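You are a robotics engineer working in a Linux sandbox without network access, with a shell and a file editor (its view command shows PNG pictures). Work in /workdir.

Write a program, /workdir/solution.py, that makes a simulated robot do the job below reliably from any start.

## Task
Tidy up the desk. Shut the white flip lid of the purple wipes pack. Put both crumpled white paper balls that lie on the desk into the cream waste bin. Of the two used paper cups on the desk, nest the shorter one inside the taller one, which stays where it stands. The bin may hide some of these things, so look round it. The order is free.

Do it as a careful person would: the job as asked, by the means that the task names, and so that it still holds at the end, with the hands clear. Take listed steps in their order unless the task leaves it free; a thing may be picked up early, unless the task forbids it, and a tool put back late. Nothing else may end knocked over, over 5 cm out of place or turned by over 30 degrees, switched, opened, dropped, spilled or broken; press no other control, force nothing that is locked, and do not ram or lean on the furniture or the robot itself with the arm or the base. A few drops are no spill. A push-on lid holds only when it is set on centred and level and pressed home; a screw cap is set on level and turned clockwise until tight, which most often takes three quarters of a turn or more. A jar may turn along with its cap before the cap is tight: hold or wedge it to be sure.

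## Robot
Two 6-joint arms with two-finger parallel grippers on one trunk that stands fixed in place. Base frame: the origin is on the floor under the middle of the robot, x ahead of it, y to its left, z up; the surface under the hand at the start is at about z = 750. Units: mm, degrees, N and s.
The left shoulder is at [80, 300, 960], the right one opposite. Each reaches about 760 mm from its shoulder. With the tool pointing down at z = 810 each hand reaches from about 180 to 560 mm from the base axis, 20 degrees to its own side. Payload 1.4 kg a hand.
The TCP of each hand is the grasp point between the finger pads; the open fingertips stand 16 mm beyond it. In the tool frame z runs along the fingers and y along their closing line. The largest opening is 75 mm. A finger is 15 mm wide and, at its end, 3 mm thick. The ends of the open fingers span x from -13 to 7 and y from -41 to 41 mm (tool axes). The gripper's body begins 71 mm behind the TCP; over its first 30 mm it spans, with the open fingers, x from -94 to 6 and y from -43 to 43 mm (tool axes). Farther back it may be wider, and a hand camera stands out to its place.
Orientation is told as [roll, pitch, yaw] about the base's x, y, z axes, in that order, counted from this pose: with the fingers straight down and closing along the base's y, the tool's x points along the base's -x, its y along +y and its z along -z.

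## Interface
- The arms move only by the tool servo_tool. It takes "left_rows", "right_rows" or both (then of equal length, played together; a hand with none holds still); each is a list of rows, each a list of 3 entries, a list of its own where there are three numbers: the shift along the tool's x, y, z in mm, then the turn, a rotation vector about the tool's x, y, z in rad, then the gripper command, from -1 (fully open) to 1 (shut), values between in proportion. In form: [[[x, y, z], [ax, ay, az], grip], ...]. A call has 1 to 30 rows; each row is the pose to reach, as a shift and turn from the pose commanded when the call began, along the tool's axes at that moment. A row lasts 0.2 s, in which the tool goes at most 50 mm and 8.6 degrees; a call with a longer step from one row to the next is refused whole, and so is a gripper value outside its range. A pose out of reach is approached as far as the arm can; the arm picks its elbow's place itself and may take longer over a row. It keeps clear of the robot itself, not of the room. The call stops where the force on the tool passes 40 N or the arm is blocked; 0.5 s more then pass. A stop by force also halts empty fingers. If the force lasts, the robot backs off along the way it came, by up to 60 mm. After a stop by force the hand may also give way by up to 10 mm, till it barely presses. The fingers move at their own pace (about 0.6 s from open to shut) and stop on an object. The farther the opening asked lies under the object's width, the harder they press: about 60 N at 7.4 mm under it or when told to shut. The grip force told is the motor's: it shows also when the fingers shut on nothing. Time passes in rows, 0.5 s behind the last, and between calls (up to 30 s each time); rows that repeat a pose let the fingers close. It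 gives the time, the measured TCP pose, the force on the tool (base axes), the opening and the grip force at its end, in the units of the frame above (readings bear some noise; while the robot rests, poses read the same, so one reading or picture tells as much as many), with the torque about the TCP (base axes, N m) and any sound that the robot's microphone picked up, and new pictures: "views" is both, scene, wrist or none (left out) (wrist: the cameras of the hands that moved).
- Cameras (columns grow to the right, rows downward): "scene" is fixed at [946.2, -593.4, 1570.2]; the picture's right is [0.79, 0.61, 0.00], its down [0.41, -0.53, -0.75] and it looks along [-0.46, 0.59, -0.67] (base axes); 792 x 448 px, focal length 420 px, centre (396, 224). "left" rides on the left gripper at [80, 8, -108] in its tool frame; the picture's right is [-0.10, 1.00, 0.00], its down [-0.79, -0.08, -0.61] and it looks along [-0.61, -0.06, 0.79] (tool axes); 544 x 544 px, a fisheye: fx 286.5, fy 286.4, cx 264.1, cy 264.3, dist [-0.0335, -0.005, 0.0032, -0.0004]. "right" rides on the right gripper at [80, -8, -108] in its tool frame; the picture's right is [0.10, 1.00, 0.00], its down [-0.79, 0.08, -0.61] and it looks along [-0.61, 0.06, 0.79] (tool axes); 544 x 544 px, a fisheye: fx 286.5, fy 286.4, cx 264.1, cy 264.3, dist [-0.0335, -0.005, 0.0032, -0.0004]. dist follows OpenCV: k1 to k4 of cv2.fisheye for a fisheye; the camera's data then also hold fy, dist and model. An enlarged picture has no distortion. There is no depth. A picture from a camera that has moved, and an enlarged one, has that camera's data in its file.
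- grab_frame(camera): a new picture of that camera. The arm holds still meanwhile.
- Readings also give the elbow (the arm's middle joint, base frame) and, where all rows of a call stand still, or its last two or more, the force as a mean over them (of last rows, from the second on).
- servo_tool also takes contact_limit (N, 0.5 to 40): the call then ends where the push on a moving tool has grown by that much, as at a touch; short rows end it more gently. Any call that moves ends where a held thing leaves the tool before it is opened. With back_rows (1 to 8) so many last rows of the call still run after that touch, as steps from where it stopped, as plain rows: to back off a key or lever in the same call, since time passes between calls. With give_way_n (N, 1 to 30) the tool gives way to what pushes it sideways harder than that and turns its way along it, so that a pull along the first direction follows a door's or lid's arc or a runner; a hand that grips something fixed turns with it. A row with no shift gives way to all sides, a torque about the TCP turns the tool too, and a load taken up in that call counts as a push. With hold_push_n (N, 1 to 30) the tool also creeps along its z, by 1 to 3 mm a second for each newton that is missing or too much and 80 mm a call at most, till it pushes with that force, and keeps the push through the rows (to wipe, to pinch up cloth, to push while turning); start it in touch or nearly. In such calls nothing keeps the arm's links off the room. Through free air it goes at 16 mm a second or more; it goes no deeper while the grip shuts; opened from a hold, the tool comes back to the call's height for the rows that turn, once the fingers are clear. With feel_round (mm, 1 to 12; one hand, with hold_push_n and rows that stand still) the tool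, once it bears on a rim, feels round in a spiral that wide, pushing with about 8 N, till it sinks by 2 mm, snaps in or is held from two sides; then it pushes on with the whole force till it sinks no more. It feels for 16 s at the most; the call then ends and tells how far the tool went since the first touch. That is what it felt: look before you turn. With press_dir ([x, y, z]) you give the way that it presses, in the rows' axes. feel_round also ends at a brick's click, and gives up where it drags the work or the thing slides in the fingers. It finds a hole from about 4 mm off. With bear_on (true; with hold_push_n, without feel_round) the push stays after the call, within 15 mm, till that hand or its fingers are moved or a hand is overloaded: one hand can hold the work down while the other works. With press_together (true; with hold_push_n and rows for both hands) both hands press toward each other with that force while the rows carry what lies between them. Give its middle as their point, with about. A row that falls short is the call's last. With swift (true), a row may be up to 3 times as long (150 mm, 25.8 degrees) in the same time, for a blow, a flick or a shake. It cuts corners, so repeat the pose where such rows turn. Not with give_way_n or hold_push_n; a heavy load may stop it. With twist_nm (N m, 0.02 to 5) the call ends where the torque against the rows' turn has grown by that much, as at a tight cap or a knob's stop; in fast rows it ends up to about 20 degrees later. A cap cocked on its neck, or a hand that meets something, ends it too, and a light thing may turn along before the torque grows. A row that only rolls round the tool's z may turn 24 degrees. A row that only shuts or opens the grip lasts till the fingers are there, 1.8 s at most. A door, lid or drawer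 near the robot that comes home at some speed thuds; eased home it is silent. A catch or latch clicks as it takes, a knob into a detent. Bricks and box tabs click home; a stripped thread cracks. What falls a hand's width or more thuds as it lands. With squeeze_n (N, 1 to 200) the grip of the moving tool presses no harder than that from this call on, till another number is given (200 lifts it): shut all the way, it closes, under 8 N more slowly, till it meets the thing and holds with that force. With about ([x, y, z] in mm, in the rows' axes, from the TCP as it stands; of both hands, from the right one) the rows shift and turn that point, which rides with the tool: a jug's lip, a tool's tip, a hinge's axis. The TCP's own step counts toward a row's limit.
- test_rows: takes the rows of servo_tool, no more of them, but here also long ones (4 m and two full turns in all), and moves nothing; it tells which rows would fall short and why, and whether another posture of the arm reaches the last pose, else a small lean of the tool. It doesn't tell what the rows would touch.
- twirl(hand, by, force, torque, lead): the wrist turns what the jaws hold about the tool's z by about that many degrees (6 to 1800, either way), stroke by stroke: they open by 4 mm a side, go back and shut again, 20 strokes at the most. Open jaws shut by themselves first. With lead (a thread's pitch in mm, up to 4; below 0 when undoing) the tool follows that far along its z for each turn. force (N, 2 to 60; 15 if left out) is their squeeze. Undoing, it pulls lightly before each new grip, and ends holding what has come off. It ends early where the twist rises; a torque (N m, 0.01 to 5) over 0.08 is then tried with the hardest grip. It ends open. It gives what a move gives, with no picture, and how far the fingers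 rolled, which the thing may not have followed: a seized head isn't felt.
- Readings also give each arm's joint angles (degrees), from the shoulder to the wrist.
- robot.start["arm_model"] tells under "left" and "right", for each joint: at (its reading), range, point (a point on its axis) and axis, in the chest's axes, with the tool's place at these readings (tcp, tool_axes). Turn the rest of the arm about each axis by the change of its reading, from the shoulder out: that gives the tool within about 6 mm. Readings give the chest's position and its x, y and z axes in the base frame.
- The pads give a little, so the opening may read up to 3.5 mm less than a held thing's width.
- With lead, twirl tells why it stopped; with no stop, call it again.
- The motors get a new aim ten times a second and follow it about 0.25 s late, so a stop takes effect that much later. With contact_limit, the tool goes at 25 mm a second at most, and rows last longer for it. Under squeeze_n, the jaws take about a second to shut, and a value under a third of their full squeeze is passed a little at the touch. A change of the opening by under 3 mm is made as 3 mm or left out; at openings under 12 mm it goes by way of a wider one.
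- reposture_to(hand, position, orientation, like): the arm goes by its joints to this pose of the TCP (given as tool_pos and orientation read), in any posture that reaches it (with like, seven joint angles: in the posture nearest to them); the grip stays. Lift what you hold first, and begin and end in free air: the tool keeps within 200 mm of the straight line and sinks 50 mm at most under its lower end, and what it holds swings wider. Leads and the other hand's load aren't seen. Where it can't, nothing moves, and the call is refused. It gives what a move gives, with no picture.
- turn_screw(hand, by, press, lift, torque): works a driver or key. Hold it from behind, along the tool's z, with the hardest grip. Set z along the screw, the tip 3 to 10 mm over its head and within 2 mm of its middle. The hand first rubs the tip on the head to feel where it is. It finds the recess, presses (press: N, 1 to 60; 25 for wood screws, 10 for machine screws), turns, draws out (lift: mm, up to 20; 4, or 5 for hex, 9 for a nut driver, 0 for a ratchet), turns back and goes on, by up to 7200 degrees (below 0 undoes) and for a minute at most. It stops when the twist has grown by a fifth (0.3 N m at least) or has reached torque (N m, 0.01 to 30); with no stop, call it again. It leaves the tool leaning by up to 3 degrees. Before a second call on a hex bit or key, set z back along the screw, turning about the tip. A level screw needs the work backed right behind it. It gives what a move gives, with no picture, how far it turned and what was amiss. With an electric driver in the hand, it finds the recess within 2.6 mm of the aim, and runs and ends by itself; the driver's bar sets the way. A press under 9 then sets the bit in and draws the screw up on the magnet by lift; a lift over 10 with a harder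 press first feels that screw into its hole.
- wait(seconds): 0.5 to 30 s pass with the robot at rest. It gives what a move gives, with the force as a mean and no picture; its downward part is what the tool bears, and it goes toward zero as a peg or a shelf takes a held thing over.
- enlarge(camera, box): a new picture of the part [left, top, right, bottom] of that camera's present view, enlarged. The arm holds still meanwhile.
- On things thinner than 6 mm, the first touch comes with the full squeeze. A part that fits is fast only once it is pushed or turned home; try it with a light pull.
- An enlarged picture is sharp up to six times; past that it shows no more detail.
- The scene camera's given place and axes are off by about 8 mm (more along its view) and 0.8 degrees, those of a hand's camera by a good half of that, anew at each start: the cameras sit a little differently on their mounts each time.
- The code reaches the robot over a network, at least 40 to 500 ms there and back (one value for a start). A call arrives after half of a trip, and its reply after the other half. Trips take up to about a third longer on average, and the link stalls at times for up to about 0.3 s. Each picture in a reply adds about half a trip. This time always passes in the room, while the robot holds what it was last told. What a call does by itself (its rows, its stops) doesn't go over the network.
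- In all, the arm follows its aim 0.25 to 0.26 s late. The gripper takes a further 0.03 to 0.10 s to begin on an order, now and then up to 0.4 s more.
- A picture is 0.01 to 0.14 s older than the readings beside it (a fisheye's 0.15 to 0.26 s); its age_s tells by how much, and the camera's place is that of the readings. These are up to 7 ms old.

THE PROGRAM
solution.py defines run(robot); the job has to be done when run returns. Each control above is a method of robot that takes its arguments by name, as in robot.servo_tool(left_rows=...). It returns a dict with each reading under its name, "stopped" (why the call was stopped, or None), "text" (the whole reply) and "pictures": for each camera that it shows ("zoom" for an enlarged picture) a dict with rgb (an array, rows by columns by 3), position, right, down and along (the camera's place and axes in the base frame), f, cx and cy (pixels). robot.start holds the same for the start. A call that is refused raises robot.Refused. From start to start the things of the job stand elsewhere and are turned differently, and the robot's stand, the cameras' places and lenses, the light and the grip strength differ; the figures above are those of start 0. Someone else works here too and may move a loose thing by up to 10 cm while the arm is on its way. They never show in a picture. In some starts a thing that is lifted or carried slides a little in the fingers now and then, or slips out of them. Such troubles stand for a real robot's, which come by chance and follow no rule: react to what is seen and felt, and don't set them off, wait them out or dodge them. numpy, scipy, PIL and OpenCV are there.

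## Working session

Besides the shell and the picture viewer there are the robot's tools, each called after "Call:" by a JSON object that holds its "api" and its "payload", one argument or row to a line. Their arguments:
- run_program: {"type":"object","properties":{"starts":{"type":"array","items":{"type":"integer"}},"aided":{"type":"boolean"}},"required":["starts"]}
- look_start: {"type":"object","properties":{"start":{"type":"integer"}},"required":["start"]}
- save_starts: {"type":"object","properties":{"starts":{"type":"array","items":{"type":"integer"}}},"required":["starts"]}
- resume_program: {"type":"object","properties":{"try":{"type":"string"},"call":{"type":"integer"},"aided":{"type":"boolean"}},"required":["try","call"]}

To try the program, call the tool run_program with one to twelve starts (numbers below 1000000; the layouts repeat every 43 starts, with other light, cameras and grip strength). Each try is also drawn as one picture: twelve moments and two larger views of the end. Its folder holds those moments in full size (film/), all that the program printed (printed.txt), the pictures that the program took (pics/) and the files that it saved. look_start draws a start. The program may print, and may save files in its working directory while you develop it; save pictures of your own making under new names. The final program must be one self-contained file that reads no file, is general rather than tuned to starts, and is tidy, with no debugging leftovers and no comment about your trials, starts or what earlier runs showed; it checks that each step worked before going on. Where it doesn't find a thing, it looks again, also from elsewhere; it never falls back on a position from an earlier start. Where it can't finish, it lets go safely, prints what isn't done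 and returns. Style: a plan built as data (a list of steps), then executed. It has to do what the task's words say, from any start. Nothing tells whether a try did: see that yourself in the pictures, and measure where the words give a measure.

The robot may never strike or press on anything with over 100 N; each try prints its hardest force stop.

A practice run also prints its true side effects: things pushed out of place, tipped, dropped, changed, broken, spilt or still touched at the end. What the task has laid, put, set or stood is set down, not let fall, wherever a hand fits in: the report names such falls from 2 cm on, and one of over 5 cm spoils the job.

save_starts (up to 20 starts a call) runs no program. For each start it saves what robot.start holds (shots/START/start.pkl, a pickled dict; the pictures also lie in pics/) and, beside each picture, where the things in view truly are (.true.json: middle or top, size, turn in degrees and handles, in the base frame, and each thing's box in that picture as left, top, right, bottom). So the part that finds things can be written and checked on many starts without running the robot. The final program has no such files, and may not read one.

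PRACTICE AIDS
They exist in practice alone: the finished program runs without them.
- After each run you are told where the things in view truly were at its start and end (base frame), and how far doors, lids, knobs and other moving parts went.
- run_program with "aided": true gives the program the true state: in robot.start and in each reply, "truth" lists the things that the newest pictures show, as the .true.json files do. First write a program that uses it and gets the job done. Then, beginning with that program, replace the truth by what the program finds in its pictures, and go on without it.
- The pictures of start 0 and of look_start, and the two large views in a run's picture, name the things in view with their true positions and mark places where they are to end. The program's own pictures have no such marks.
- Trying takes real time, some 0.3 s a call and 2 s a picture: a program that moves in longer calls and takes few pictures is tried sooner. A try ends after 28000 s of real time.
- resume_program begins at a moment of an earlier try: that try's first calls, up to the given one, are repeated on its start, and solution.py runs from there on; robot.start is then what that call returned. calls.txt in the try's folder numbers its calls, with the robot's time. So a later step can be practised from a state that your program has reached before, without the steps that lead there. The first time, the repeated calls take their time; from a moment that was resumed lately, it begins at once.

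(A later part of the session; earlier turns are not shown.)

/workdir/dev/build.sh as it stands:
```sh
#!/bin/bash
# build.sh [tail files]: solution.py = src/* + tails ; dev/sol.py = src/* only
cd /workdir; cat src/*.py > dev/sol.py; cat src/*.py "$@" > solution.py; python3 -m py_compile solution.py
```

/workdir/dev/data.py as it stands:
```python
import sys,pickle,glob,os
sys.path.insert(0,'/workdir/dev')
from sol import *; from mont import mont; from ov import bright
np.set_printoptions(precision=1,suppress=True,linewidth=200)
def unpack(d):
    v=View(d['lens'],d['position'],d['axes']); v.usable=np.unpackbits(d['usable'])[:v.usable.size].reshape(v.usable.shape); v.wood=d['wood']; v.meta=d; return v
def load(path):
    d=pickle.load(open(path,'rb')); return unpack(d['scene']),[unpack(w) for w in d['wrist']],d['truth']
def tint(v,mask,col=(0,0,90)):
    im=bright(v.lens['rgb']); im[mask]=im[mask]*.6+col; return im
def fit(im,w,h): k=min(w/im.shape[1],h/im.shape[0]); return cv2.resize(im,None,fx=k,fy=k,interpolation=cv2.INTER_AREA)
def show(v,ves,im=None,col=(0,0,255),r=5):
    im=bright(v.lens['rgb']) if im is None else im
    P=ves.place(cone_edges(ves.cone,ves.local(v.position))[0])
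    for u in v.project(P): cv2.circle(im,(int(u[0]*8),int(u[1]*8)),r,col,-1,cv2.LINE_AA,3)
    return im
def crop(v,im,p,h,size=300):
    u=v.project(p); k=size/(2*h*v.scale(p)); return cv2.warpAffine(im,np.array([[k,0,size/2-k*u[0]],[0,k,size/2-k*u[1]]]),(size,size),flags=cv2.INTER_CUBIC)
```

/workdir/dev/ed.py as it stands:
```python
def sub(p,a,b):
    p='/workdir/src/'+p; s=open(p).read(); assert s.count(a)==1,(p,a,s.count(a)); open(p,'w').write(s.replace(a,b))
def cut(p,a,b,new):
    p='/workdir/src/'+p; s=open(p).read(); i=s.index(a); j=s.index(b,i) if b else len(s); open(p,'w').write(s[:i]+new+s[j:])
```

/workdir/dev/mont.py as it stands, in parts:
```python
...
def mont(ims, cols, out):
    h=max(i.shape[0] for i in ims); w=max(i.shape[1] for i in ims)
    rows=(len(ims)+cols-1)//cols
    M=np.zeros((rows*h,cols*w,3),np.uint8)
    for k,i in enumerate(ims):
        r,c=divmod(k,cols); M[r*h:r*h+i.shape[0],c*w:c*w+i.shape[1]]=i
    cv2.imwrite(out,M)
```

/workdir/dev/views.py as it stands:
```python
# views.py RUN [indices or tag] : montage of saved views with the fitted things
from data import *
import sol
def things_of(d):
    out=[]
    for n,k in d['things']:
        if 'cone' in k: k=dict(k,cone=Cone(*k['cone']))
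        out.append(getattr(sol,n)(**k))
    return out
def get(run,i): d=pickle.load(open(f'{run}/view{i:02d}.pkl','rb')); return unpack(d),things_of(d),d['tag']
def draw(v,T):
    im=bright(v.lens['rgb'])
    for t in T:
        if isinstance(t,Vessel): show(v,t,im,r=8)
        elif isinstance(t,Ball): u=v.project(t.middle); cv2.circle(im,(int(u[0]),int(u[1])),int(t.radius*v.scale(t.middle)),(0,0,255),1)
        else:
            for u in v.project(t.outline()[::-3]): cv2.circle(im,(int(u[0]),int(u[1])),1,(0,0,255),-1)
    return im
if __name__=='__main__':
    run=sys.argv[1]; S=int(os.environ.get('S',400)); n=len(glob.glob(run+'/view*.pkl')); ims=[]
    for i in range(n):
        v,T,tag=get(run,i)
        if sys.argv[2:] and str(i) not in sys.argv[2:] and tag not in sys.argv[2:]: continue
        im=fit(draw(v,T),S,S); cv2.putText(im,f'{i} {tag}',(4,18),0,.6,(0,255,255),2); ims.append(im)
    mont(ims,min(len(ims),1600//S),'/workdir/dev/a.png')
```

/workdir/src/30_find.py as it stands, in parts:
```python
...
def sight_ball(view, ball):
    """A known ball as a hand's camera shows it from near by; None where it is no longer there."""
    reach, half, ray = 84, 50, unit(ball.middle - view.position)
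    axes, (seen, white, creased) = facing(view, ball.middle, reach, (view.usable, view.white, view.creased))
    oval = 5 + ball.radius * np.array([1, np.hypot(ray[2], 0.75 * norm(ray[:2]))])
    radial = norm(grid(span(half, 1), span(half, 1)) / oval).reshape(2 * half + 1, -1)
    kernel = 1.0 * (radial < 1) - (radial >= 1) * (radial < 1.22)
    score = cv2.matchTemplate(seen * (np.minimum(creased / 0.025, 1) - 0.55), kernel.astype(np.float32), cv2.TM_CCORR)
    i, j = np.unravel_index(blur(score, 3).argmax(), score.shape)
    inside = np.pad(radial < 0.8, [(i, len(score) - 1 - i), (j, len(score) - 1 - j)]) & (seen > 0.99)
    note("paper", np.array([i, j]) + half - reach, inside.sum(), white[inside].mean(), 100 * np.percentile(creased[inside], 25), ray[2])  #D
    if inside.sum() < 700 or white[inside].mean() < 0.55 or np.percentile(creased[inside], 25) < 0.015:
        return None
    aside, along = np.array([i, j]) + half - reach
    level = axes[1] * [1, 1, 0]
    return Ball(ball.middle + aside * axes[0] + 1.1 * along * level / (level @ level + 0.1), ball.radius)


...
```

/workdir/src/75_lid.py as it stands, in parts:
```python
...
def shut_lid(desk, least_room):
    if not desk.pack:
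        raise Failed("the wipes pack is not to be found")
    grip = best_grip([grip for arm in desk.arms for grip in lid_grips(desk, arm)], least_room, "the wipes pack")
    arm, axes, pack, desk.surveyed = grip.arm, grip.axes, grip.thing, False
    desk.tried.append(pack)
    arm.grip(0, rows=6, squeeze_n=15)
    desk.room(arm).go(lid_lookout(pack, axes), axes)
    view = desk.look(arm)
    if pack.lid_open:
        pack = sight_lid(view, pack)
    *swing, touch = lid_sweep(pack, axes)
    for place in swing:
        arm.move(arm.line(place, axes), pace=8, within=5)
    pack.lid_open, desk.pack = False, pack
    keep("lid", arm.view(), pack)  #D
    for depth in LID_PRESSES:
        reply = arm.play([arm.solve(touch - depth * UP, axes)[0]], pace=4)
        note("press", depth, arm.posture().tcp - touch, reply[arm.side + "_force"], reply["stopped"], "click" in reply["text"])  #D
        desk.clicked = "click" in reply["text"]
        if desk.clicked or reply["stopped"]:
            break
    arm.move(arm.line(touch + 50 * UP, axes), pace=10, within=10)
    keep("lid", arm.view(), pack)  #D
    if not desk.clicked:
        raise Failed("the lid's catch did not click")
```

View /workdir/dev/a.png

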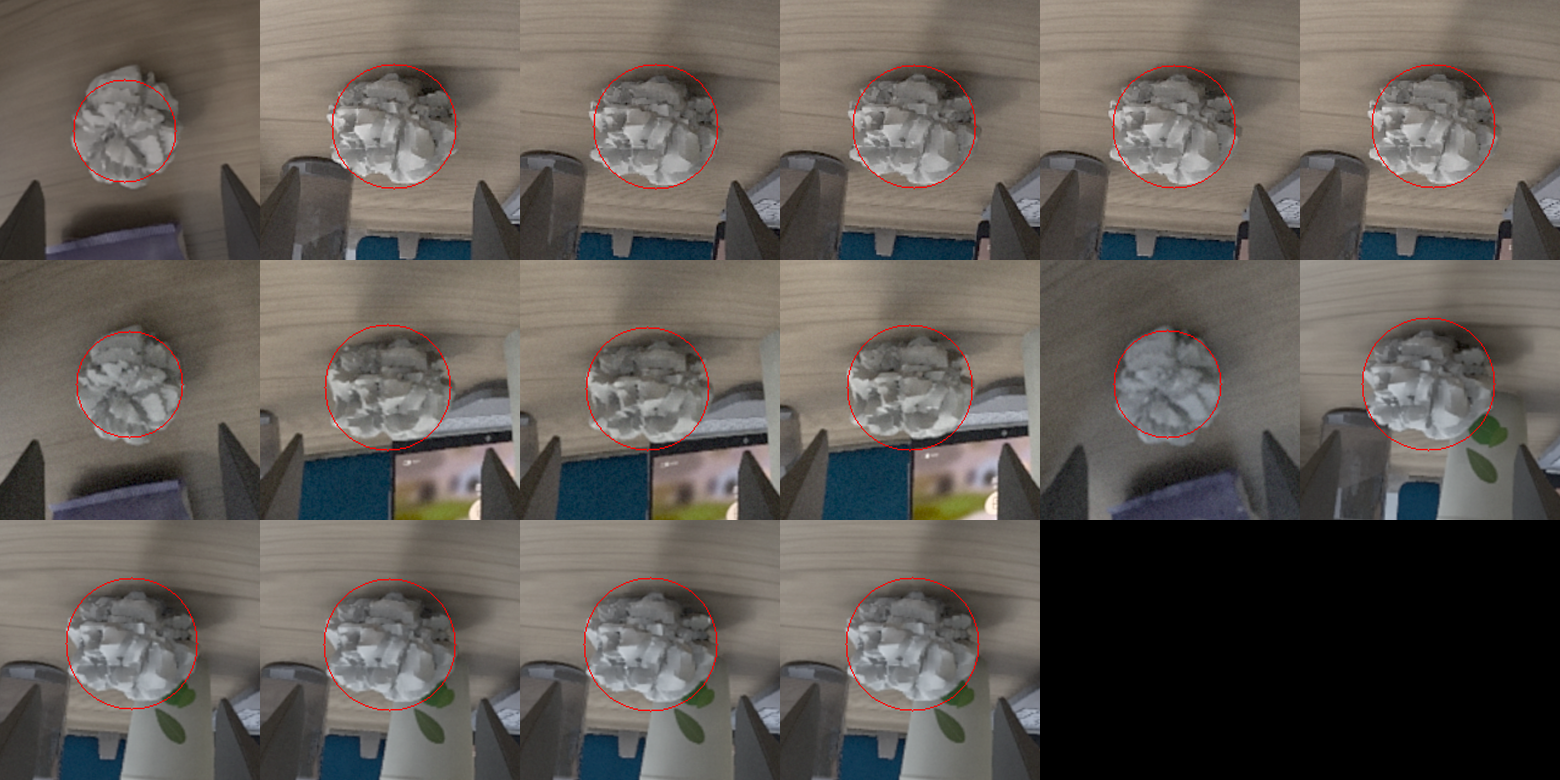

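```bash
cd /workdir/dev; python3 - <<'E'
from ed import *
p='30_find.py'
sub(p,"    aside, along = np.array([i, j]) + half - reach\n","    aside, along = np.array([i, j]) + half - reach + [0, 3]  # its own shadow adds to the creases at its foot\n")
E
bash build.sh; grep -n "survey\]" ../runs/016_start4/out.txt | head; S=790 python3 views.py ../runs/016_start4 12 31
```

```text
6:[view 0 survey]
35:[view 10 survey]
49:[view 12 survey]
61:[view 16 survey]
99:[view 29 survey]
111:[view 31 survey]
133:[view 43 survey]
155:[view 55 survey]
177:[view 67 survey]
```

View /workdir/dev/a.png

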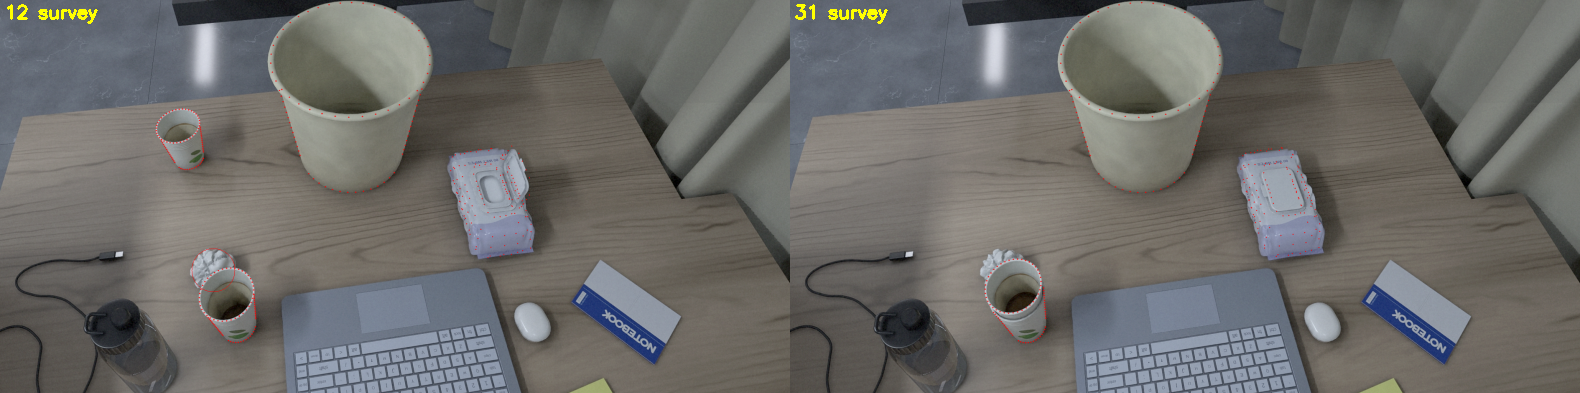

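```bash
cd /workdir/dev; S=400 python3 views.py ../runs/016_start0 lid; cp a.png b.png;  S=400 python3 views.py ../runs/016_start4 lid; python3 -c "
import cv2,numpy as np
a=cv2.imread('a.png');b=cv2.imread('b.png');cv2.imwrite('a.png',np.vstack([b,a]))"; sed -n 60,85p ../runs/016_start0/calls.txt | cut -c1-200
```

```text
60 109.8 s enlarge
61 110.2 s enlarge
62 110.7 s enlarge
63 111.1 s enlarge
64 111.5 s enlarge
65 112.0 s enlarge
66 112.3 s enlarge
67 112.8 s enlarge
68 120.7 s servo_tool
69 126.1 s servo_tool
70 126.3 s grab_frame
71 129.4 s servo_tool
72 131.8 s servo_tool
73 133.8 s servo_tool
74 135.6 s servo_tool
75 135.8 s grab_frame
76 138.4 s servo_tool
77 139.8 s servo_tool
78 140.8 s reposture_to
79 143.2 s servo_tool
80 143.4 s grab_frame
81 145.4 s servo_tool
82 151.8 s servo_tool
83 152.0 s enlarge
84 152.4 s enlarge
85 152.9 s enlarge
```

View /workdir/dev/a.png

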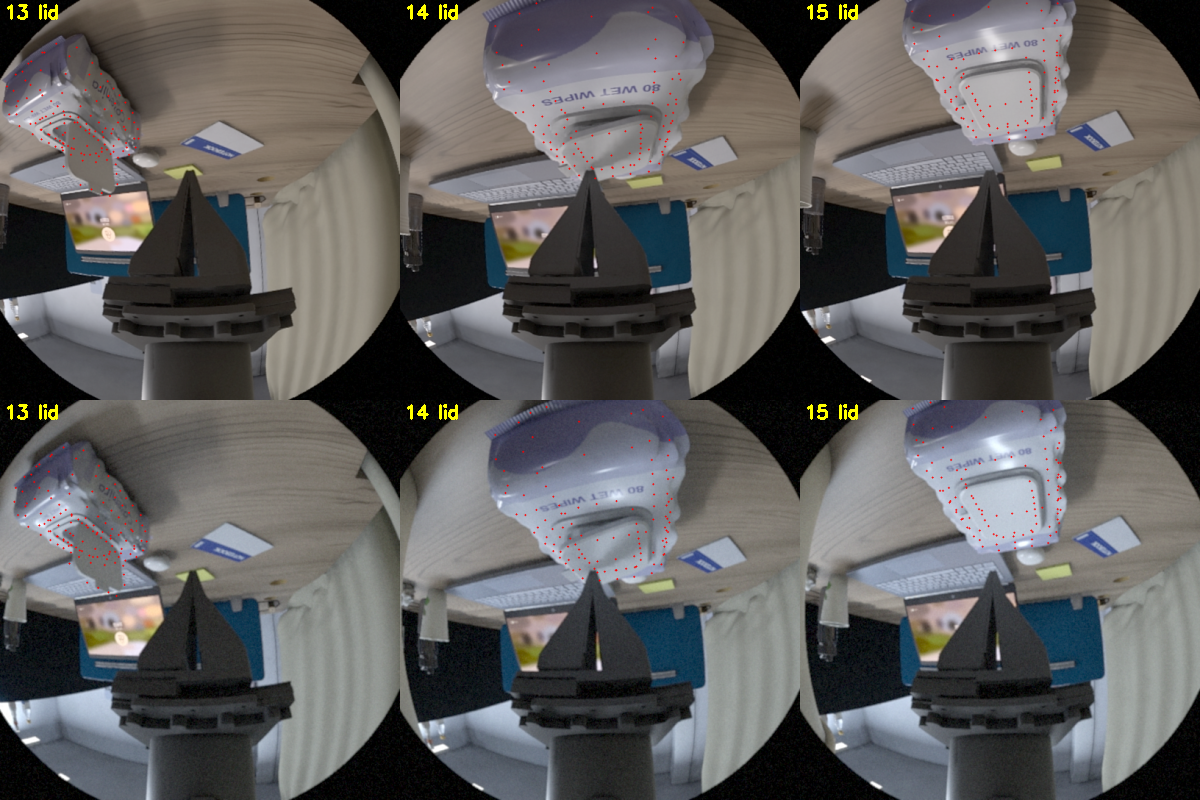

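```bash
cd /workdir/dev; python3 - <<'E'
from ed import *
p='75_lid.py'
sub(p,"axes)[0]], pace=4)","axes)[0]], pace=3, contact_limit=25)")
sub(p,'''        if desk.clicked or reply["stopped"]:''','''        if desk.clicked:''')
E
bash build.sh
```

```text
(no output)
```

Call:
{"api": "run_program", "payload": {
  "starts": [3,5,6,7,10,11,12,13,14,15],
  "aided": true
}}

```text
start 3: the program ran to its end; ended at 221 s after 161 calls; force stops 0; side effects: none; picture: runs/017_start3/film.png
truly, at the start (base frame, mm): wipes lid middle [660.0, 204.0, 845.0], turned to 100.0 degrees (shut 0.0, open 150.0); paper ball middle [722.0, -298.0, 773.0]; waste bin middle [495.0, -107.0, 878.0], turned 5.0 degrees; paper ball middle [487.0, 205.0, 768.0]; used paper cup middle [619.0, -328.0, 799.0], turned -154.0 degrees; tall used paper cup middle [814.0, -273.0, 808.0], turned 143.0 degrees; binned tissue middle [480.0, -114.0, 765.0], its own corners [[449.0, -158.0, 796.0], [541.0, -187.0, 759.0], [495.0, -69.0, 786.0], [421.0, -52.0, 754.0]], 71% lying open; wet wipe middle [660.0, 170.0, 799.0], its own corners [[592.0, 132.0, 798.0], [593.0, 203.0, 802.0], [728.0, 203.0, 802.0], [727.0, 132.0, 798.0]], 36% lying open; wet wipes pack middle [660.0, 170.0, 781.0], turned -90.0 degrees; charging plug middle [665.0, -469.0, 754.0], turned 90.0 degrees
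truly, at the end (base frame, mm): wipes lid middle [661.0, 169.0, 816.0], turned to -0.0 degrees (shut 0.0, open 150.0); paper ball middle [512.0, -55.0, 782.0]; waste bin middle [495.0, -107.0, 878.0], turned 5.0 degrees; paper ball middle [464.0, -165.0, 777.0]; used paper cup middle [814.0, -273.0, 848.0], turned -144.0 degrees; tall used paper cup middle [814.0, -273.0, 808.0], turned 143.0 degrees; binned tissue middle [480.0, -115.0, 761.0], its own corners [[436.0, -177.0, 778.0], [540.0, -188.0, 761.0], [491.0, -71.0, 759.0], [420.0, -53.0, 754.0]], 73% lying open
truly, parts that move: wipes lid turns from 0 (shut) to 150 (open) degrees: 100 at the start, -0 to 100 on the way, -0 at the end; small notebook cover turns from 0 (shut) to 175 (open) degrees: -0 at the start, -0 to -0 on the way, -0 at the end; earbud case lid turns from 0 (shut) to 105 (open) degrees: -0 at the start, -0 to -0 on the way, -0 at the end; forward arrow key slides from 0 (shut) to 1 (open) mm: -0 at the start, -0 to -0 on the way, -0 at the end; down arrow key slides from 0 (shut) to 1 (open) mm: -0 at the start, -0 to -0 on the way, -0 at the end; end key slides from 0 (shut) to 1 (open) mm: -0 at the start, -0 to -0 on the way, -0 at the end; up arrow key slides from 0 (shut) to 1 (open) mm: -0 at the start, -0 to -0 on the way, -0 at the end; second shift key slides from 0 (shut) to 1 (open) mm: -0 at the start, -0 to -0 on the way, -0 at the end
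Could not put the other paper ball into the bin this time: there is too little room at a paper ball.
The desk is tidy.

start 5: the program ran to its end; ended at 567 s after 389 calls; force stops 0; side effects: none; picture: runs/017_start5/film.png
truly, at the start (base frame, mm): wipes lid middle [710.0, 254.0, 845.0], turned to 100.0 degrees (shut 0.0, open 150.0); paper ball middle [772.0, -248.0, 773.0]; waste bin middle [559.0, -8.0, 878.0], turned 169.0 degrees; paper ball middle [537.0, 255.0, 768.0]; used paper cup middle [507.0, -274.0, 799.0], turned 91.0 degrees; tall used paper cup middle [766.0, -95.0, 808.0], turned -85.0 degrees; wet wipe middle [710.0, 220.0, 799.0], its own corners [[642.0, 182.0, 798.0], [643.0, 253.0, 802.0], [778.0, 253.0, 802.0], [777.0, 182.0, 798.0]], 36% lying open; wet wipes pack middle [710.0, 220.0, 781.0], turned -90.0 degrees; charging plug middle [715.0, -419.0, 754.0], turned 90.0 degrees
truly, at the end (base frame, mm): wipes lid middle [710.0, 219.0, 816.0], turned to -0.0 degrees (shut 0.0, open 150.0); waste bin middle [559.0, -8.0, 878.0], turned 169.0 degrees; used paper cup middle [495.0, -276.0, 799.0], turned 88.0 degrees; tall used paper cup middle [766.0, -95.0, 808.0], turned -85.0 degrees; charging plug middle [715.0, -419.0, 754.0], turned 90.0 degrees
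truly, parts that move: wipes lid turns from 0 (shut) to 150 (open) degrees: 100 at the start, -0 to 100 on the way, -0 at the end; small notebook cover turns from 0 (shut) to 175 (open) degrees: -0 at the start, -0 to -0 on the way, -0 at the end; earbud case lid turns from 0 (shut) to 105 (open) degrees: -0 at the start, -0 to -0 on the way, -0 at the end; ctrl key slides from 0 (shut) to 1 (open) mm: -0 at the start, -0 to -0 on the way, -0 at the end; fn key slides from 0 (shut) to 1 (open) mm: -0 at the start, -0 to -0 on the way, -0 at the end; click pad slides from 0 (shut) to 1 (open) mm: -0 at the start, -0 to -0 on the way, -0 at the end; lock key slides from 0 (shut) to 1 (open) mm: -0 at the start, -0 to -0 on the way, -0 at the end; forward arrow key slides from 0 (shut) to 1 (open) mm: -0 at the start, -0 to -0 on the way, -0 at the end
Could not shut the lid of the wipes pack this time: the lid's catch did not click.
Could not nest the short cup in the tall one this time: the cups do not keep their places.
Could not nest the short cup in the tall one this time: the cups do not keep their places.
Could not nest the short cup in the tall one this time: the cups do not keep their places.
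Could not nest the short cup in the tall one this time: the cups do not keep their places.
Could not nest the short cup in the tall one this time: the short cup is not where it was.
Not done: nest the short cup in the tall one.

start 6: the program ran to its end; ended at 264 s after 145 calls; force stops 0; side effects: none; picture: runs/017_start6/film.png
truly, at the start (base frame, mm): wipes lid middle [660.0, 204.0, 845.0], turned to 100.0 degrees (shut 0.0, open 150.0); paper ball middle [722.0, -298.0, 773.0]; waste bin middle [513.0, -76.0, 878.0], turned -13.0 degrees; paper ball middle [487.0, 205.0, 768.0]; used paper cup middle [599.0, -359.0, 799.0], turned -27.0 degrees; tall used paper cup middle [824.0, -293.0, 808.0], turned 13.0 degrees; binned tissue middle [497.0, -77.0, 765.0], its own corners [[454.0, -110.0, 795.0], [531.0, -167.0, 760.0], [525.0, -40.0, 785.0], [460.0, 0.0, 754.0]], 71% lying open; wet wipe middle [660.0, 170.0, 799.0], its own corners [[592.0, 132.0, 798.0], [593.0, 203.0, 802.0], [728.0, 203.0, 802.0], [727.0, 132.0, 798.0]], 36% lying open; wet wipes pack middle [660.0, 170.0, 781.0], turned -90.0 degrees; charging plug middle [665.0, -469.0, 754.0], turned 90.0 degrees
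truly, at the end (base frame, mm): wipes lid middle [662.0, 168.0, 816.0], turned to -0.0 degrees (shut 0.0, open 150.0); paper ball middle [566.0, -109.0, 779.0]; waste bin middle [513.0, -76.0, 878.0], turned -13.0 degrees; paper ball middle [486.0, -52.0, 772.0]; used paper cup middle [823.0, -293.0, 843.0], turned -33.0 degrees; tall used paper cup middle [823.0, -293.0, 808.0], turned 12.0 degrees; binned tissue middle [497.0, -78.0, 762.0], its own corners [[457.0, -111.0, 793.0], [527.0, -167.0, 762.0], [538.0, -48.0, 795.0], [458.0, -2.0, 754.0]], 74% lying open
truly, parts that move: wipes lid turns from 0 (shut) to 150 (open) degrees: 100 at the start, -0 to 100 on the way, -0 at the end; small notebook cover turns from 0 (shut) to 175 (open) degrees: -0 at the start, -0 to -0 on the way, -0 at the end; earbud case lid turns from 0 (shut) to 105 (open) degrees: -0 at the start, -0 to -0 on the way, -0 at the end; shift key slides from 0 (shut) to 1 (open) mm: -0 at the start, -0 to -0 on the way, -0 at the end; forward arrow key slides from 0 (shut) to 1 (open) mm: -0 at the start, -0 to -0 on the way, -0 at the end; down arrow key slides from 0 (shut) to 1 (open) mm: -0 at the start, -0 to -0 on the way, -0 at the end; end key slides from 0 (shut) to 1 (open) mm: -0 at the start, -0 to -0 on the way, -0 at the end; click pad slides from 0 (shut) to 1 (open) mm: -0 at the start, -0 to -0 on the way, -0 at the end
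Could not put the other paper ball into the bin this time: there is too little room at a paper ball.
The desk is tidy.

start 7: the program ran to its end; ended at 288 s after 154 calls; force stops 0; side effects: none; picture: runs/017_start7/film.png
truly, at the start (base frame, mm): wipes lid middle [660.0, 204.0, 845.0], turned to 100.0 degrees (shut 0.0, open 150.0); paper ball middle [722.0, -298.0, 773.0]; waste bin middle [453.0, -44.0, 878.0], turned 18.0 degrees; paper ball middle [487.0, 205.0, 768.0]; used paper cup middle [458.0, -267.0, 799.0], turned 45.0 degrees; tall used paper cup middle [825.0, -281.0, 808.0], turned -102.0 degrees; wet wipe middle [660.0, 170.0, 799.0], its own corners [[592.0, 132.0, 798.0], [593.0, 203.0, 802.0], [728.0, 203.0, 802.0], [727.0, 132.0, 798.0]], 36% lying open; wet wipes pack middle [660.0, 170.0, 781.0], turned -90.0 degrees; charging plug middle [665.0, -469.0, 754.0], turned 90.0 degrees
truly, at the end (base frame, mm): wipes lid middle [664.0, 168.0, 816.0], turned to -0.0 degrees (shut 0.0, open 150.0); waste bin middle [453.0, -44.0, 878.0], turned 18.0 degrees; used paper cup middle [826.0, -282.0, 847.0], turned 4.0 degrees; tall used paper cup middle [826.0, -281.0, 808.0], turned -104.0 degrees
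truly, parts that move: wipes lid turns from 0 (shut) to 150 (open) degrees: 100 at the start, -0 to 100 on the way, -0 at the end; small notebook cover turns from 0 (shut) to 175 (open) degrees: -0 at the start, -0 to -0 on the way, -0 at the end; earbud case lid turns from 0 (shut) to 105 (open) degrees: -0 at the start, -0 to -0 on the way, -0 at the end; forward arrow key slides from 0 (shut) to 1 (open) mm: -0 at the start, -0 to -0 on the way, -0 at the end; down arrow key slides from 0 (shut) to 1 (open) mm: -0 at the start, -0 to -0 on the way, -0 at the end; end key slides from 0 (shut) to 1 (open) mm: -0 at the start, -0 to -0 on the way, -0 at the end; up arrow key slides from 0 (shut) to 1 (open) mm: -0 at the start, -0 to -0 on the way, -0 at the end; second shift key slides from 0 (shut) to 1 (open) mm: -0 at the start, -0 to -0 on the way, -0 at the end
The desk is tidy.

start 10: the program ran to its end; ended at 219 s after 143 calls; force stops 0; side effects: none; picture: runs/017_start10/film.png
truly, at the start (base frame, mm): wipes lid middle [710.0, 254.0, 845.0], turned to 100.0 degrees (shut 0.0, open 150.0); paper ball middle [772.0, -248.0, 773.0]; waste bin middle [511.0, -23.0, 878.0], turned 81.0 degrees; paper ball middle [537.0, 255.0, 768.0]; used paper cup middle [647.0, -226.0, 799.0], turned -102.0 degrees; tall used paper cup middle [757.0, -123.0, 808.0], turned 65.0 degrees; binned tissue middle [514.0, -39.0, 765.0], its own corners [[550.0, -80.0, 795.0], [600.0, 2.0, 760.0], [474.0, -13.0, 786.0], [440.0, -82.0, 754.0]], 71% lying open; wet wipe middle [710.0, 220.0, 799.0], its own corners [[642.0, 182.0, 798.0], [643.0, 253.0, 802.0], [778.0, 253.0, 802.0], [777.0, 182.0, 798.0]], 36% lying open; wet wipes pack middle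 [710.0, 220.0, 781.0], turned -90.0 degrees; charging plug middle [715.0, -419.0, 754.0], turned 90.0 degrees
truly, at the end (base frame, mm): wipes lid middle [710.0, 219.0, 816.0], turned to -0.0 degrees (shut 0.0, open 150.0); paper ball middle [476.0, -67.0, 785.0]; waste bin middle [511.0, -23.0, 878.0], turned 81.0 degrees; used paper cup middle [757.0, -123.0, 847.0], turned -75.0 degrees; tall used paper cup middle [757.0, -123.0, 808.0], turned 64.0 degrees
truly, parts that move: wipes lid turns from 0 (shut) to 150 (open) degrees: 100 at the start, -0 to 100 on the way, -0 at the end; small notebook cover turns from 0 (shut) to 175 (open) degrees: -0 at the start, -0 to -0 on the way, -0 at the end; earbud case lid turns from 0 (shut) to 105 (open) degrees: -0 at the start, -0 to -0 on the way, -0 at the end; click pad slides from 0 (shut) to 1 (open) mm: -0 at the start, -0 to -0 on the way, -0 at the end; shift key slides from 0 (shut) to 1 (open) mm: -0 at the start, -0 to -0 on the way, -0 at the end; space key slides from 0 (shut) to 1 (open) mm: -0 at the start, -0 to -0 on the way, -0 at the end; ctrl key slides from 0 (shut) to 1 (open) mm: -0 at the start, -0 to -0 on the way, -0 at the end; caps key slides from 0 (shut) to 1 (open) mm: -0 at the start, -0 to -0 on the way, -0 at the end
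Could not put the other paper ball into the bin this time: there is too little room at a paper ball.
The desk is tidy.

start 11: the program ran to its end; ended at 301 s after 182 calls; force stops 0; side effects: none; picture: runs/017_start11/film.png
truly, at the start (base frame, mm): wipes lid middle [660.0, 204.0, 845.0], turned to 100.0 degrees (shut 0.0, open 150.0); paper ball middle [722.0, -298.0, 773.0]; waste bin middle [490.0, -79.0, 878.0], turned 89.0 degrees; paper ball middle [487.0, 205.0, 768.0]; used paper cup middle [489.0, -268.0, 799.0], turned -64.0 degrees; tall used paper cup middle [693.0, -161.0, 808.0], turned -123.0 degrees; binned tissue middle [495.0, -95.0, 765.0], its own corners [[536.0, -131.0, 796.0], [575.0, -42.0, 760.0], [452.0, -75.0, 785.0], [427.0, -146.0, 754.0]], 71% lying open; discarded note middle [467.0, -47.0, 754.0], its own corners [[518.0, -63.0, 754.0], [483.0, 4.0, 754.0], [416.0, -30.0, 754.0], [450.0, -98.0, 754.0]], 100% lying open; wet wipe middle [660.0, 170.0, 799.0], its own corners [[592.0, 132.0, 798.0], [593.0, 203.0, 802.0], [728.0, 203.0, 802.0], [727.0, 132.0, 798.0]], 36% lying open; wet wipes pack middle [660.0, 170.0, 781.0], turned -90.0 degrees; charging plug middle [665.0, -469.0, 754.0], turned 90.0 degrees
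truly, at the end (base frame, mm): wipes lid middle [663.0, 168.0, 816.0], turned to -0.0 degrees (shut 0.0, open 150.0); waste bin middle [490.0, -79.0, 878.0], turned 89.0 degrees; paper ball middle [457.0, -47.0, 773.0]; used paper cup middle [693.0, -161.0, 843.0], turned -34.0 degrees; tall used paper cup middle [693.0, -161.0, 808.0], turned -124.0 degrees; binned tissue middle [495.0, -93.0, 761.0], its own corners [[550.0, -136.0, 779.0], [574.0, -39.0, 760.0], [449.0, -76.0, 768.0], [427.0, -147.0, 754.0]], 74% lying open
truly, parts that move: wipes lid turns from 0 (shut) to 150 (open) degrees: 100 at the start, -0 to 100 on the way, -0 at the end; small notebook cover turns from 0 (shut) to 175 (open) degrees: -0 at the start, -0 to -0 on the way, -0 at the end; earbud case lid turns from 0 (shut) to 105 (open) degrees: -0 at the start, -0 to -0 on the way, -0 at the end; ctrl key slides from 0 (shut) to 1 (open) mm: -0 at the start, -0 to -0 on the way, -0 at the end; fn key slides from 0 (shut) to 1 (open) mm: -0 at the start, -0 to -0 on the way, -0 at the end; shift key slides from 0 (shut) to 1 (open) mm: -0 at the start, -0 to -0 on the way, -0 at the end; lock key slides from 0 (shut) to 1 (open) mm: -0 at the start, -0 to -0 on the way, -0 at the end; forward arrow key slides from 0 (shut) to 1 (open) mm: -0 at the start, -0 to -0 on the way, -0 at the end
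The desk is tidy.

start 12: the program ran to its end; ended at 326 s after 193 calls; force stops 0; side effects: none; picture: runs/017_start12/film.png
truly, at the start (base frame, mm): wipes lid middle [660.0, 204.0, 845.0], turned to 100.0 degrees (shut 0.0, open 150.0); paper ball middle [722.0, -298.0, 773.0]; waste bin middle [457.0, -32.0, 878.0], turned -90.0 degrees; paper ball middle [487.0, 205.0, 768.0]; used paper cup middle [592.0, -334.0, 799.0], turned 156.0 degrees; tall used paper cup middle [659.0, -91.0, 808.0], turned 5.0 degrees; wet wipe middle [660.0, 170.0, 799.0], its own corners [[592.0, 132.0, 798.0], [593.0, 203.0, 802.0], [728.0, 203.0, 802.0], [727.0, 132.0, 798.0]], 36% lying open; wet wipes pack middle [660.0, 170.0, 781.0], turned -90.0 degrees; charging plug middle [665.0, -469.0, 754.0], turned 90.0 degrees
truly, at the end (base frame, mm): wipes lid middle [663.0, 170.0, 822.0], turned to 12.0 degrees (shut 0.0, open 150.0); waste bin middle [457.0, -32.0, 878.0], turned -90.0 degrees; used paper cup middle [657.0, -90.0, 843.0], turned -129.0 degrees; tall used paper cup middle [657.0, -91.0, 808.0], turned 6.0 degrees
truly, parts that move: wipes lid turns from 0 (shut) to 150 (open) degrees: 100 at the start, 10.2 to 100 on the way, 12 at the end; small notebook cover turns from 0 (shut) to 175 (open) degrees: -0 at the start, -0 to -0 on the way, -0 at the end; earbud case lid turns from 0 (shut) to 105 (open) degrees: -0 at the start, -0 to -0 on the way, -0 at the end; second shift key slides from 0 (shut) to 1 (open) mm: -0 at the start, -0 to -0 on the way, -0 at the end; click pad slides from 0 (shut) to 1 (open) mm: -0 at the start, -0 to -0 on the way, -0 at the end; shift key slides from 0 (shut) to 1 (open) mm: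 -0 at the start, -0 to -0 on the way, -0 at the end; ctrl key slides from 0 (shut) to 1 (open) mm: -0 at the start, -0 to -0 on the way, -0 at the end; space key slides from 0 (shut) to 1 (open) mm: -0 at the start, -0 to -0 on the way, -0 at the end
Could not shut the lid of the wipes pack this time: the lid's catch did not click.
Could not shut the lid of the wipes pack this time: the lid is not where it was.
Could not shut the lid of the wipes pack this time: the lid is not where it was.
Could not shut the lid of the wipes pack this time: the lid is not where it was.
Could not shut the lid of the wipes pack this time: the lid is not where it was.
Not done: shut the lid of the wipes pack.

start 13: the program ran to its end; ended at 205 s after 138 calls; force stops 0; side effects: none; picture: runs/017_start13/film.png
truly, at the start (base frame, mm): wipes lid middle [610.0, 154.0, 845.0], turned to 100.0 degrees (shut 0.0, open 150.0); paper ball middle [672.0, -348.0, 773.0]; waste bin middle [400.0, -118.0, 878.0], turned -78.0 degrees; paper ball middle [437.0, 155.0, 768.0]; used paper cup middle [465.0, -382.0, 799.0], turned 130.0 degrees; tall used paper cup middle [628.0, -238.0, 808.0], turned 142.0 degrees; binned tissue middle [392.0, -104.0, 765.0], its own corners [[344.0, -78.0, 795.0], [325.0, -172.0, 761.0], [438.0, -114.0, 785.0], [447.0, -38.0, 754.0]], 71% lying open; wet wipe middle [610.0, 120.0, 799.0], its own corners [[542.0, 82.0, 798.0], [543.0, 153.0, 802.0], [678.0, 153.0, 802.0], [677.0, 82.0, 798.0]], 36% lying open; wet wipes pack middle [610.0, 120.0, 781.0], turned -90.0 degrees; charging plug middle [615.0, -519.0, 754.0], turned 90.0 degrees; bottle cap middle [805.0, -437.0, 940.0], turned -90.0 degrees; drinking bottle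 middle [805.0, -435.0, 845.0], turned -90.0 degrees; small notebook cover middle [813.0, 283.0, 754.0], turned to -0.0 degrees (shut 0.0, open 175.0); small notebook middle [813.0, 283.0, 752.0], turned 39.0 degrees; click pad middle [768.0, -76.0, 766.0], slid to -0.0 (shut 0.0, open 1.0)
truly, at the end (base frame, mm): wipes lid middle [613.0, 118.0, 816.0], turned to -0.0 degrees (shut 0.0, open 150.0); paper ball middle [357.0, -109.0, 782.0]; waste bin middle [400.0, -118.0, 878.0], turned -78.0 degrees; used paper cup middle [625.0, -240.0, 844.0], turned 135.0 degrees; tall used paper cup middle [626.0, -240.0, 808.0], turned 135.0 degrees; binned tissue middle [393.0, -106.0, 762.0], its own corners [[332.0, -79.0, 773.0], [324.0, -171.0, 767.0], [442.0, -127.0, 794.0], [445.0, -37.0, 754.0]], 77% lying open
truly, parts that move: wipes lid turns from 0 (shut) to 150 (open) degrees: 100 at the start, -0 to 100 on the way, -0 at the end; small notebook cover turns from 0 (shut) to 175 (open) degrees: -0 at the start, -0 to -0 on the way, -0 at the end; click pad slides from 0 (shut) to 1 (open) mm: -0 at the start, -0 to -0 on the way, -0 at the end; earbud case lid turns from 0 (shut) to 105 (open) degrees: -0 at the start, -0 to -0 on the way, -0 at the end; second shift key slides from 0 (shut) to 1 (open) mm: -0 at the start, -0 to -0 on the way, -0 at the end; forward arrow key slides from 0 (shut) to 1 (open) mm: -0 at the start, -0 to -0 on the way, -0 at the end; enter key slides from 0 (shut) to 1 (open) mm: -0 at the start, -0 to -0 on the way, -0 at the end; backspace key slides from 0 (shut) to 1 (open) mm: -0 at the start, -0 to -0 on the way, -0 at the end
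The desk is tidy.

start 14: the program ran to its end; ended at 291 s after 169 calls; force stops 0; side effects: none; picture: runs/017_start14/film.png
truly, at the start (base frame, mm): wipes lid middle [660.0, 204.0, 845.0], turned to 100.0 degrees (shut 0.0, open 150.0); paper ball middle [722.0, -298.0, 773.0]; waste bin middle [445.0, -60.0, 878.0], turned 1.0 degrees; paper ball middle [487.0, 205.0, 768.0]; used paper cup middle [468.0, -278.0, 799.0], turned 88.0 degrees; tall used paper cup middle [661.0, -128.0, 808.0], turned 96.0 degrees; binned tissue middle [430.0, -65.0, 765.0], its own corners [[394.0, -108.0, 796.0], [485.0, -143.0, 760.0], [448.0, -22.0, 786.0], [375.0, 0.0, 754.0]], 71% lying open; wet wipe middle [660.0, 170.0, 799.0], its own corners [[592.0, 132.0, 798.0], [593.0, 203.0, 802.0], [728.0, 203.0, 802.0], [727.0, 132.0, 798.0]], 36% lying open; wet wipes pack middle [660.0, 170.0, 781.0], turned -90.0 degrees; charging plug middle [665.0, -469.0, 754.0], turned 90.0 degrees
truly, at the end (base frame, mm): wipes lid middle [665.0, 167.0, 816.0], turned to -0.0 degrees (shut 0.0, open 150.0); paper ball middle [405.0, -112.0, 783.0]; waste bin middle [445.0, -60.0, 878.0], turned 1.0 degrees; used paper cup middle [661.0, -128.0, 848.0], turned 113.0 degrees; tall used paper cup middle [661.0, -128.0, 808.0], turned 95.0 degrees; binned tissue middle [429.0, -64.0, 762.0], its own corners [[380.0, -126.0, 774.0], [482.0, -145.0, 765.0], [456.0, -19.0, 791.0], [375.0, 0.0, 754.0]], 77% lying open
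truly, parts that move: wipes lid turns from 0 (shut) to 150 (open) degrees: 100 at the start, -0 to 100 on the way, -0 at the end; small notebook cover turns from 0 (shut) to 175 (open) degrees: -0 at the start, -0 to -0 on the way, -0 at the end; earbud case lid turns from 0 (shut) to 105 (open) degrees: -0 at the start, -0 to -0 on the way, -0 at the end; shift key slides from 0 (shut) to 1 (open) mm: -0 at the start, -0 to -0 on the way, -0 at the end; second shift key slides from 0 (shut) to 1 (open) mm: -0 at the start, -0 to -0 on the way, -0 at the end; click pad slides from 0 (shut) to 1 (open) mm: -0 at the start, -0 to -0 on the way, -0 at the end; space key slides from 0 (shut) to 1 (open) mm: -0 at the start, -0 to -0 on the way, -0 at the end; enter key slides from 0 (shut) to 1 (open) mm: -0 at the start, -0 to -0 on the way, -0 at the end
The desk is tidy.

start 15: the program ran to its end; ended at 224 s after 155 calls; force stops 0; side effects: none; picture: runs/017_start15/film.png
truly, at the start (base frame, mm): wipes lid middle [610.0, 254.0, 845.0], turned to 100.0 degrees (shut 0.0, open 150.0); paper ball middle [672.0, -248.0, 773.0]; waste bin middle [487.0, -13.0, 878.0], turned -91.0 degrees; paper ball middle [437.0, 255.0, 768.0]; used paper cup middle [453.0, -311.0, 799.0], turned 117.0 degrees; tall used paper cup middle [775.0, -236.0, 808.0], turned 68.0 degrees; wet wipe middle [610.0, 220.0, 799.0], its own corners [[542.0, 182.0, 798.0], [543.0, 253.0, 802.0], [678.0, 253.0, 802.0], [677.0, 182.0, 798.0]], 36% lying open; wet wipes pack middle [610.0, 220.0, 781.0], turned -90.0 degrees; charging plug middle [615.0, -419.0, 754.0], turned 90.0 degrees; discarded note middle [510.0, -45.0, 754.0], its own corners [[459.0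, -29.0, 754.0], [494.0, -96.0, 754.0], [562.0, -61.0, 754.0], [527.0, 6.0, 754.0]], 100% lying open; binned tissue middle [482.0, 3.0, 765.0], its own corners [[441.0, 38.0, 795.0], [402.0, -49.0, 760.0], [524.0, -17.0, 786.0], [550.0, 55.0, 754.0]], 71% lying open; drinking bottle middle [805.0, -335.0, 845.0], turned -90.0 degrees; bottle cap middle [805.0, -337.0, 940.0], turned -90.0 degrees
truly, at the end (base frame, mm): wipes lid middle [610.0, 219.0, 816.0], turned to -0.0 degrees (shut 0.0, open 150.0); paper ball middle [436.0, -45.0, 781.0]; waste bin middle [487.0, -13.0, 878.0], turned -91.0 degrees; paper ball middle [480.0, -7.0, 772.0]; used paper cup middle [774.0, -236.0, 844.0], turned 89.0 degrees; tall used paper cup middle [775.0, -236.0, 808.0], turned 67.0 degrees; charging plug middle [615.0, -419.0, 754.0], turned 90.0 degrees; wet wipes pack middle [610.0, 220.0, 781.0], turned -90.0 degrees
truly, parts that move: wipes lid turns from 0 (shut) to 150 (open) degrees: 100 at the start, -0 to 100 on the way, -0 at the end; small notebook cover turns from 0 (shut) to 175 (open) degrees: -0 at the start, -0 to -0 on the way, -0 at the end; earbud case lid turns from 0 (shut) to 105 (open) degrees: -0 at the start, -0 to -0 on the way, -0 at the end; ctrl key slides from 0 (shut) to 1 (open) mm: -0 at the start, -0 to -0 on the way, -0 at the end; fn key slides from 0 (shut) to 1 (open) mm: -0 at the start, -0 to -0 on the way, -0 at the end; shift key slides from 0 (shut) to 1 (open) mm: -0 at the start, -0 to -0 on the way, -0 at the end; lock key slides from 0 (shut) to 1 (open) mm: -0 at the start, -0 to -0 on the way, -0 at the end; forward arrow key slides from 0 (shut) to 1 (open) mm: -0 at the start, -0 to -0 on the way, -0 at the end
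The desk is tidy.
```

```bash
cd /workdir; grep -H "^press\|^lid" runs/017_start*/out.txt | sed 's/runs.017_//; s/out.txt//; s/the force on.*measured one//' | cut -c1-170; grep "^pack" runs/017_start12/out.txt; grep -A28 -m1 "nest the short" runs/017_start5/out.txt | cut -c1-160
```

```text
start10/:lid left -10.0 47.5 23.9
start10/:lid seen [-3.5 -0.5  0. ] -1.0 0.46
start10/:press 14 [12.1 -0.5  7.1] [-1.4, -0.4, 4.1] None False
start10/:press 24 [16.4 -2.3  4.9] [-7.4, 1.4, 3.7] None False
start10/:press 36 [21.2 -3.   5. ] [-0.1, 0.1, 5.8] None False
start10/:press 50 [25.9 -4.9 -2.4] [-2.5, 0.4, 6.2] None True
start11/:lid left -5.0 37.5 23.21
start11/:lid seen [3. 0. 0.] 0.0 0.52
start11/:press 14 [ 5.1 -1.6  1.6] [-1.2, 0.6, 4.6] None True
start12/:lid left 0.0 50.0 27.62
start12/:press 14 [ 4.3 -4.7 -4. ] [0.3, -0.1, 2.7] None False
start12/:press 24 [ 7.1 -4.1 -6.9] [0.2, -0.9, 4.5] None False
start12/:press 36 [10.9 -4.5 -7.8] [-5.6, 0.9, 6.1] None False
start12/:press 50 [20.5 -5.4 -9. ] [-2.1, -0.2, 5.9] None False
start12/:lid left -10.0 40.0 23.61
start12/:lid seen [-13.5  -9.5   0. ] 4.0 0.1
start12/:lid left -10.0 40.0 23.61
start12/:lid seen [-10.5  -9.    0. ] 6.0 0.1
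start12/:lid left -5.0 40.0 23.2
start12/:lid seen [-4.5 -7.5  0. ] 4.0 0.08
start12/:lid left -10.0 40.0 23.62
start12/:lid seen [-8.5 -7.5  0. ] -3.0 0.06
start13/:lid left -5.0 32.5 22.65
start13/:lid seen [-0.5  0.   0. ] 0.0 0.48
start13/:press 14 [ 2.2 -0.5  0.1] [-5.7, 1.9, 6.0] None True
start14/:lid left -10.0 35.0 23.24
start14/:lid seen [2.  1.5 0. ] 2.0 0.46
start14/:press 14 [ 4.8  0.2 -1.3] [0.9, 1.4, 5.0] None True
start15/:lid left -5.0 27.5 22.72
start15/:lid seen [-2.  1.  0.] 0.0 0.49
start15/:press 14 [ 0.9 -0.6 -1.5] [-1.5, -0.3, 5.1] None True
start3/:lid left -5.0 35.0 22.69
start3/:lid seen [-5.5  0.5  0. ] -2.0 0.47
start3/:press 14 [ 3.8 -0.1 -1.4] [0.2, 0.6, 5.2] None True
start5/:lid left -15.0 52.5 24.85
start5/:lid seen [-12.    6.5   0. ] -3.0 0.4
start5/:press 14 [11.1 -1.7  6.2] [-3.0, 0.2, 4.6] None False
start5/:press 24 [14.6 -2.   5.7] [-3.0, 1.4, 5.2] None False
start5/:press 36 [20.7 -1.5  4.2] [-3.5, 0.9, 6.0] None False
start5/:press 50 [27.7 -2.3  2.4] [-0.8, 1.0, 7.4] None False
start5/:lid left 0.0 52.5 38.25
start5/:press 14 [11.3 -1.   8.6] [7.0, -0.2, 2.8] None False
start5/:press 24 [15.3 -1.9  6.6] [-2.3, 1.5, 3.9] None False
start5/:press 36 [20.6 -2.8  4.4] [-2.4, 1.2, 6.0] None False
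start5/:press 50 [25.5 -3.8 -0.7] [-4.6, 1.0, 6.1] None True
start6/:lid left -10.0 35.0 23.25
start6/:lid seen [2. 1. 0.] 2.0 0.51
start6/:press 14 [ 6.7 -2.1  1.2] [5.5, -1.0, 5.2] None True
start7/:lid left -10.0 35.0 23.25
start7/:lid seen [-5.   3.5  0. ] -2.0 0.42
start7/:press 14 [ 4.3 -1.3 -2.2] [-7.2, 2.1, 4.0] None True
pack [716. 177. 750.] 0.0 0.41 [696.5 176.  750. ] 0.0 0.14
pack [719. 177. 750.] 0.0 0.41 [734.  181.5 750. ] 3.0 0.23
pack [716. 177. 750.] 0.0 0.41 [733.5 181.5 750. ] 3.0 0.23
pack [668. 178. 750.] 0.0 0.47 [671.  182.5 750. ] 0.0 0.31
pack [668. 178. 750.] 0.0 0.47 [671.5 182.5 750. ] 0.0 0.33
pack [668. 178. 750.] 0.0 0.47 [671.5 182.5 750. ] 0.0 0.3
pack [668. 178. 750.] 0.0 0.47 [670.5 181.5 750. ] 3.0 0.29
pack [668. 178. 750.] 0.0 0.47 [671.  182.5 750. ] 0.0 0.31
pack [668. 178. 750.] 0.0 0.46 [671.  181.5 750. ] 3.0 0.3
== nest the short cup in the tall one 12
nest plan right 40 5.0 70.0 8 14.57 8.97
nest plan right 34 15.0 72.0 12 16.86 15.34
nest plan right 28 25.0 74.0 10 19.98 15.34
nest plan right 22 -20.0 76.0 8 22.25 15.34
look right False [0. 0. 0.]
[view 21 cup]
cup 98.0 [ 497.  -263.   748.3] [ 1.9  0.6 -1.7] [0.5 0.  0. ] 0.82
[view 22 cup]
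cup 98.0 [ 496.5 -263.2  748.3] [-0.5 -0.  -0. ] [0.3 0.  0. ] 0.91
[view 23 cup]
cup 98.0 [ 496.2 -262.9  748.4] [-0.1  0.3  0.1] [0.4 0.2 0. ] 0.94
[view 24 cup]
cup 98.0 [ 496.1 -263.6  749. ] [-0.5 -0.9  0.5] [ 0.6 -0.3  0. ] 0.98
off [-2.1 -0.4 -0.3]
[view 25 held]
held 0.9 [ 2.6 -0.5  0.2] [-0.3 -2.1  0. ] 0.95 61.0
placing 47.5 -13.0 18.88 63.44
[view 26 held]
held 0.87 [-0.8  0.2 -0.5] [-0.1  3.  -0. ] 0.88 61.0
[view 27 cup]
cup 115.0 [755.  -85.4 750. ] [1.8 1.3 0. ] [-0.  -0.2  0. ] 0.19
again 115.0 [753.  -86.5 750. ] [-0.   0.2 -0. ] 0.98
[view 28 again]
placing 50.0 -14.0 22.45 64.08
[view 29 held]
held 0.87 [-0.2 -0.1 -0.1] [-0.3  1.  -0. ] 0.95 61.0
[view 30 cup]
cup 115.0 [754.8 -90.3 749.9] [ 1.8 -3.7 -0.1] [-0.  -0.1  0. ] 0.12
```

```bash
cd /workdir/dev; grep -n "\[view.*\(lid\|survey\)" ../runs/017_start12/out.txt | head -8; S=530 python3 views.py ../runs/017_start5 21 26 27; cp a.png b.png; python3 - <<'E'
from views import *
ims=[]
for i in (0,):
    v,T,tag=get('../runs/017_start12',i); p=[t for t in T if isinstance(t,Pack)][0]
    ims.append(crop(v,draw(v,[p]),p.middle,170,530)); ims.append(crop(v,tint(v,v.purple),p.middle,170,530)); ims.append(crop(v,tint(v,v.white),p.middle,170,530))
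mont(ims,3,'a.png')
a=cv2.imread('a.png');b=cv2.imread('b.png');cv2.imwrite('a.png',np.vstack([b,a]))
E
```

```text
6:[view 0 survey]
36:[view 10 survey]
56:[view 16 survey]
61:[view 17 lid]
66:[view 18 lid]
71:[view 19 survey]
110:[view 32 survey]
115:[view 33 lid]
```

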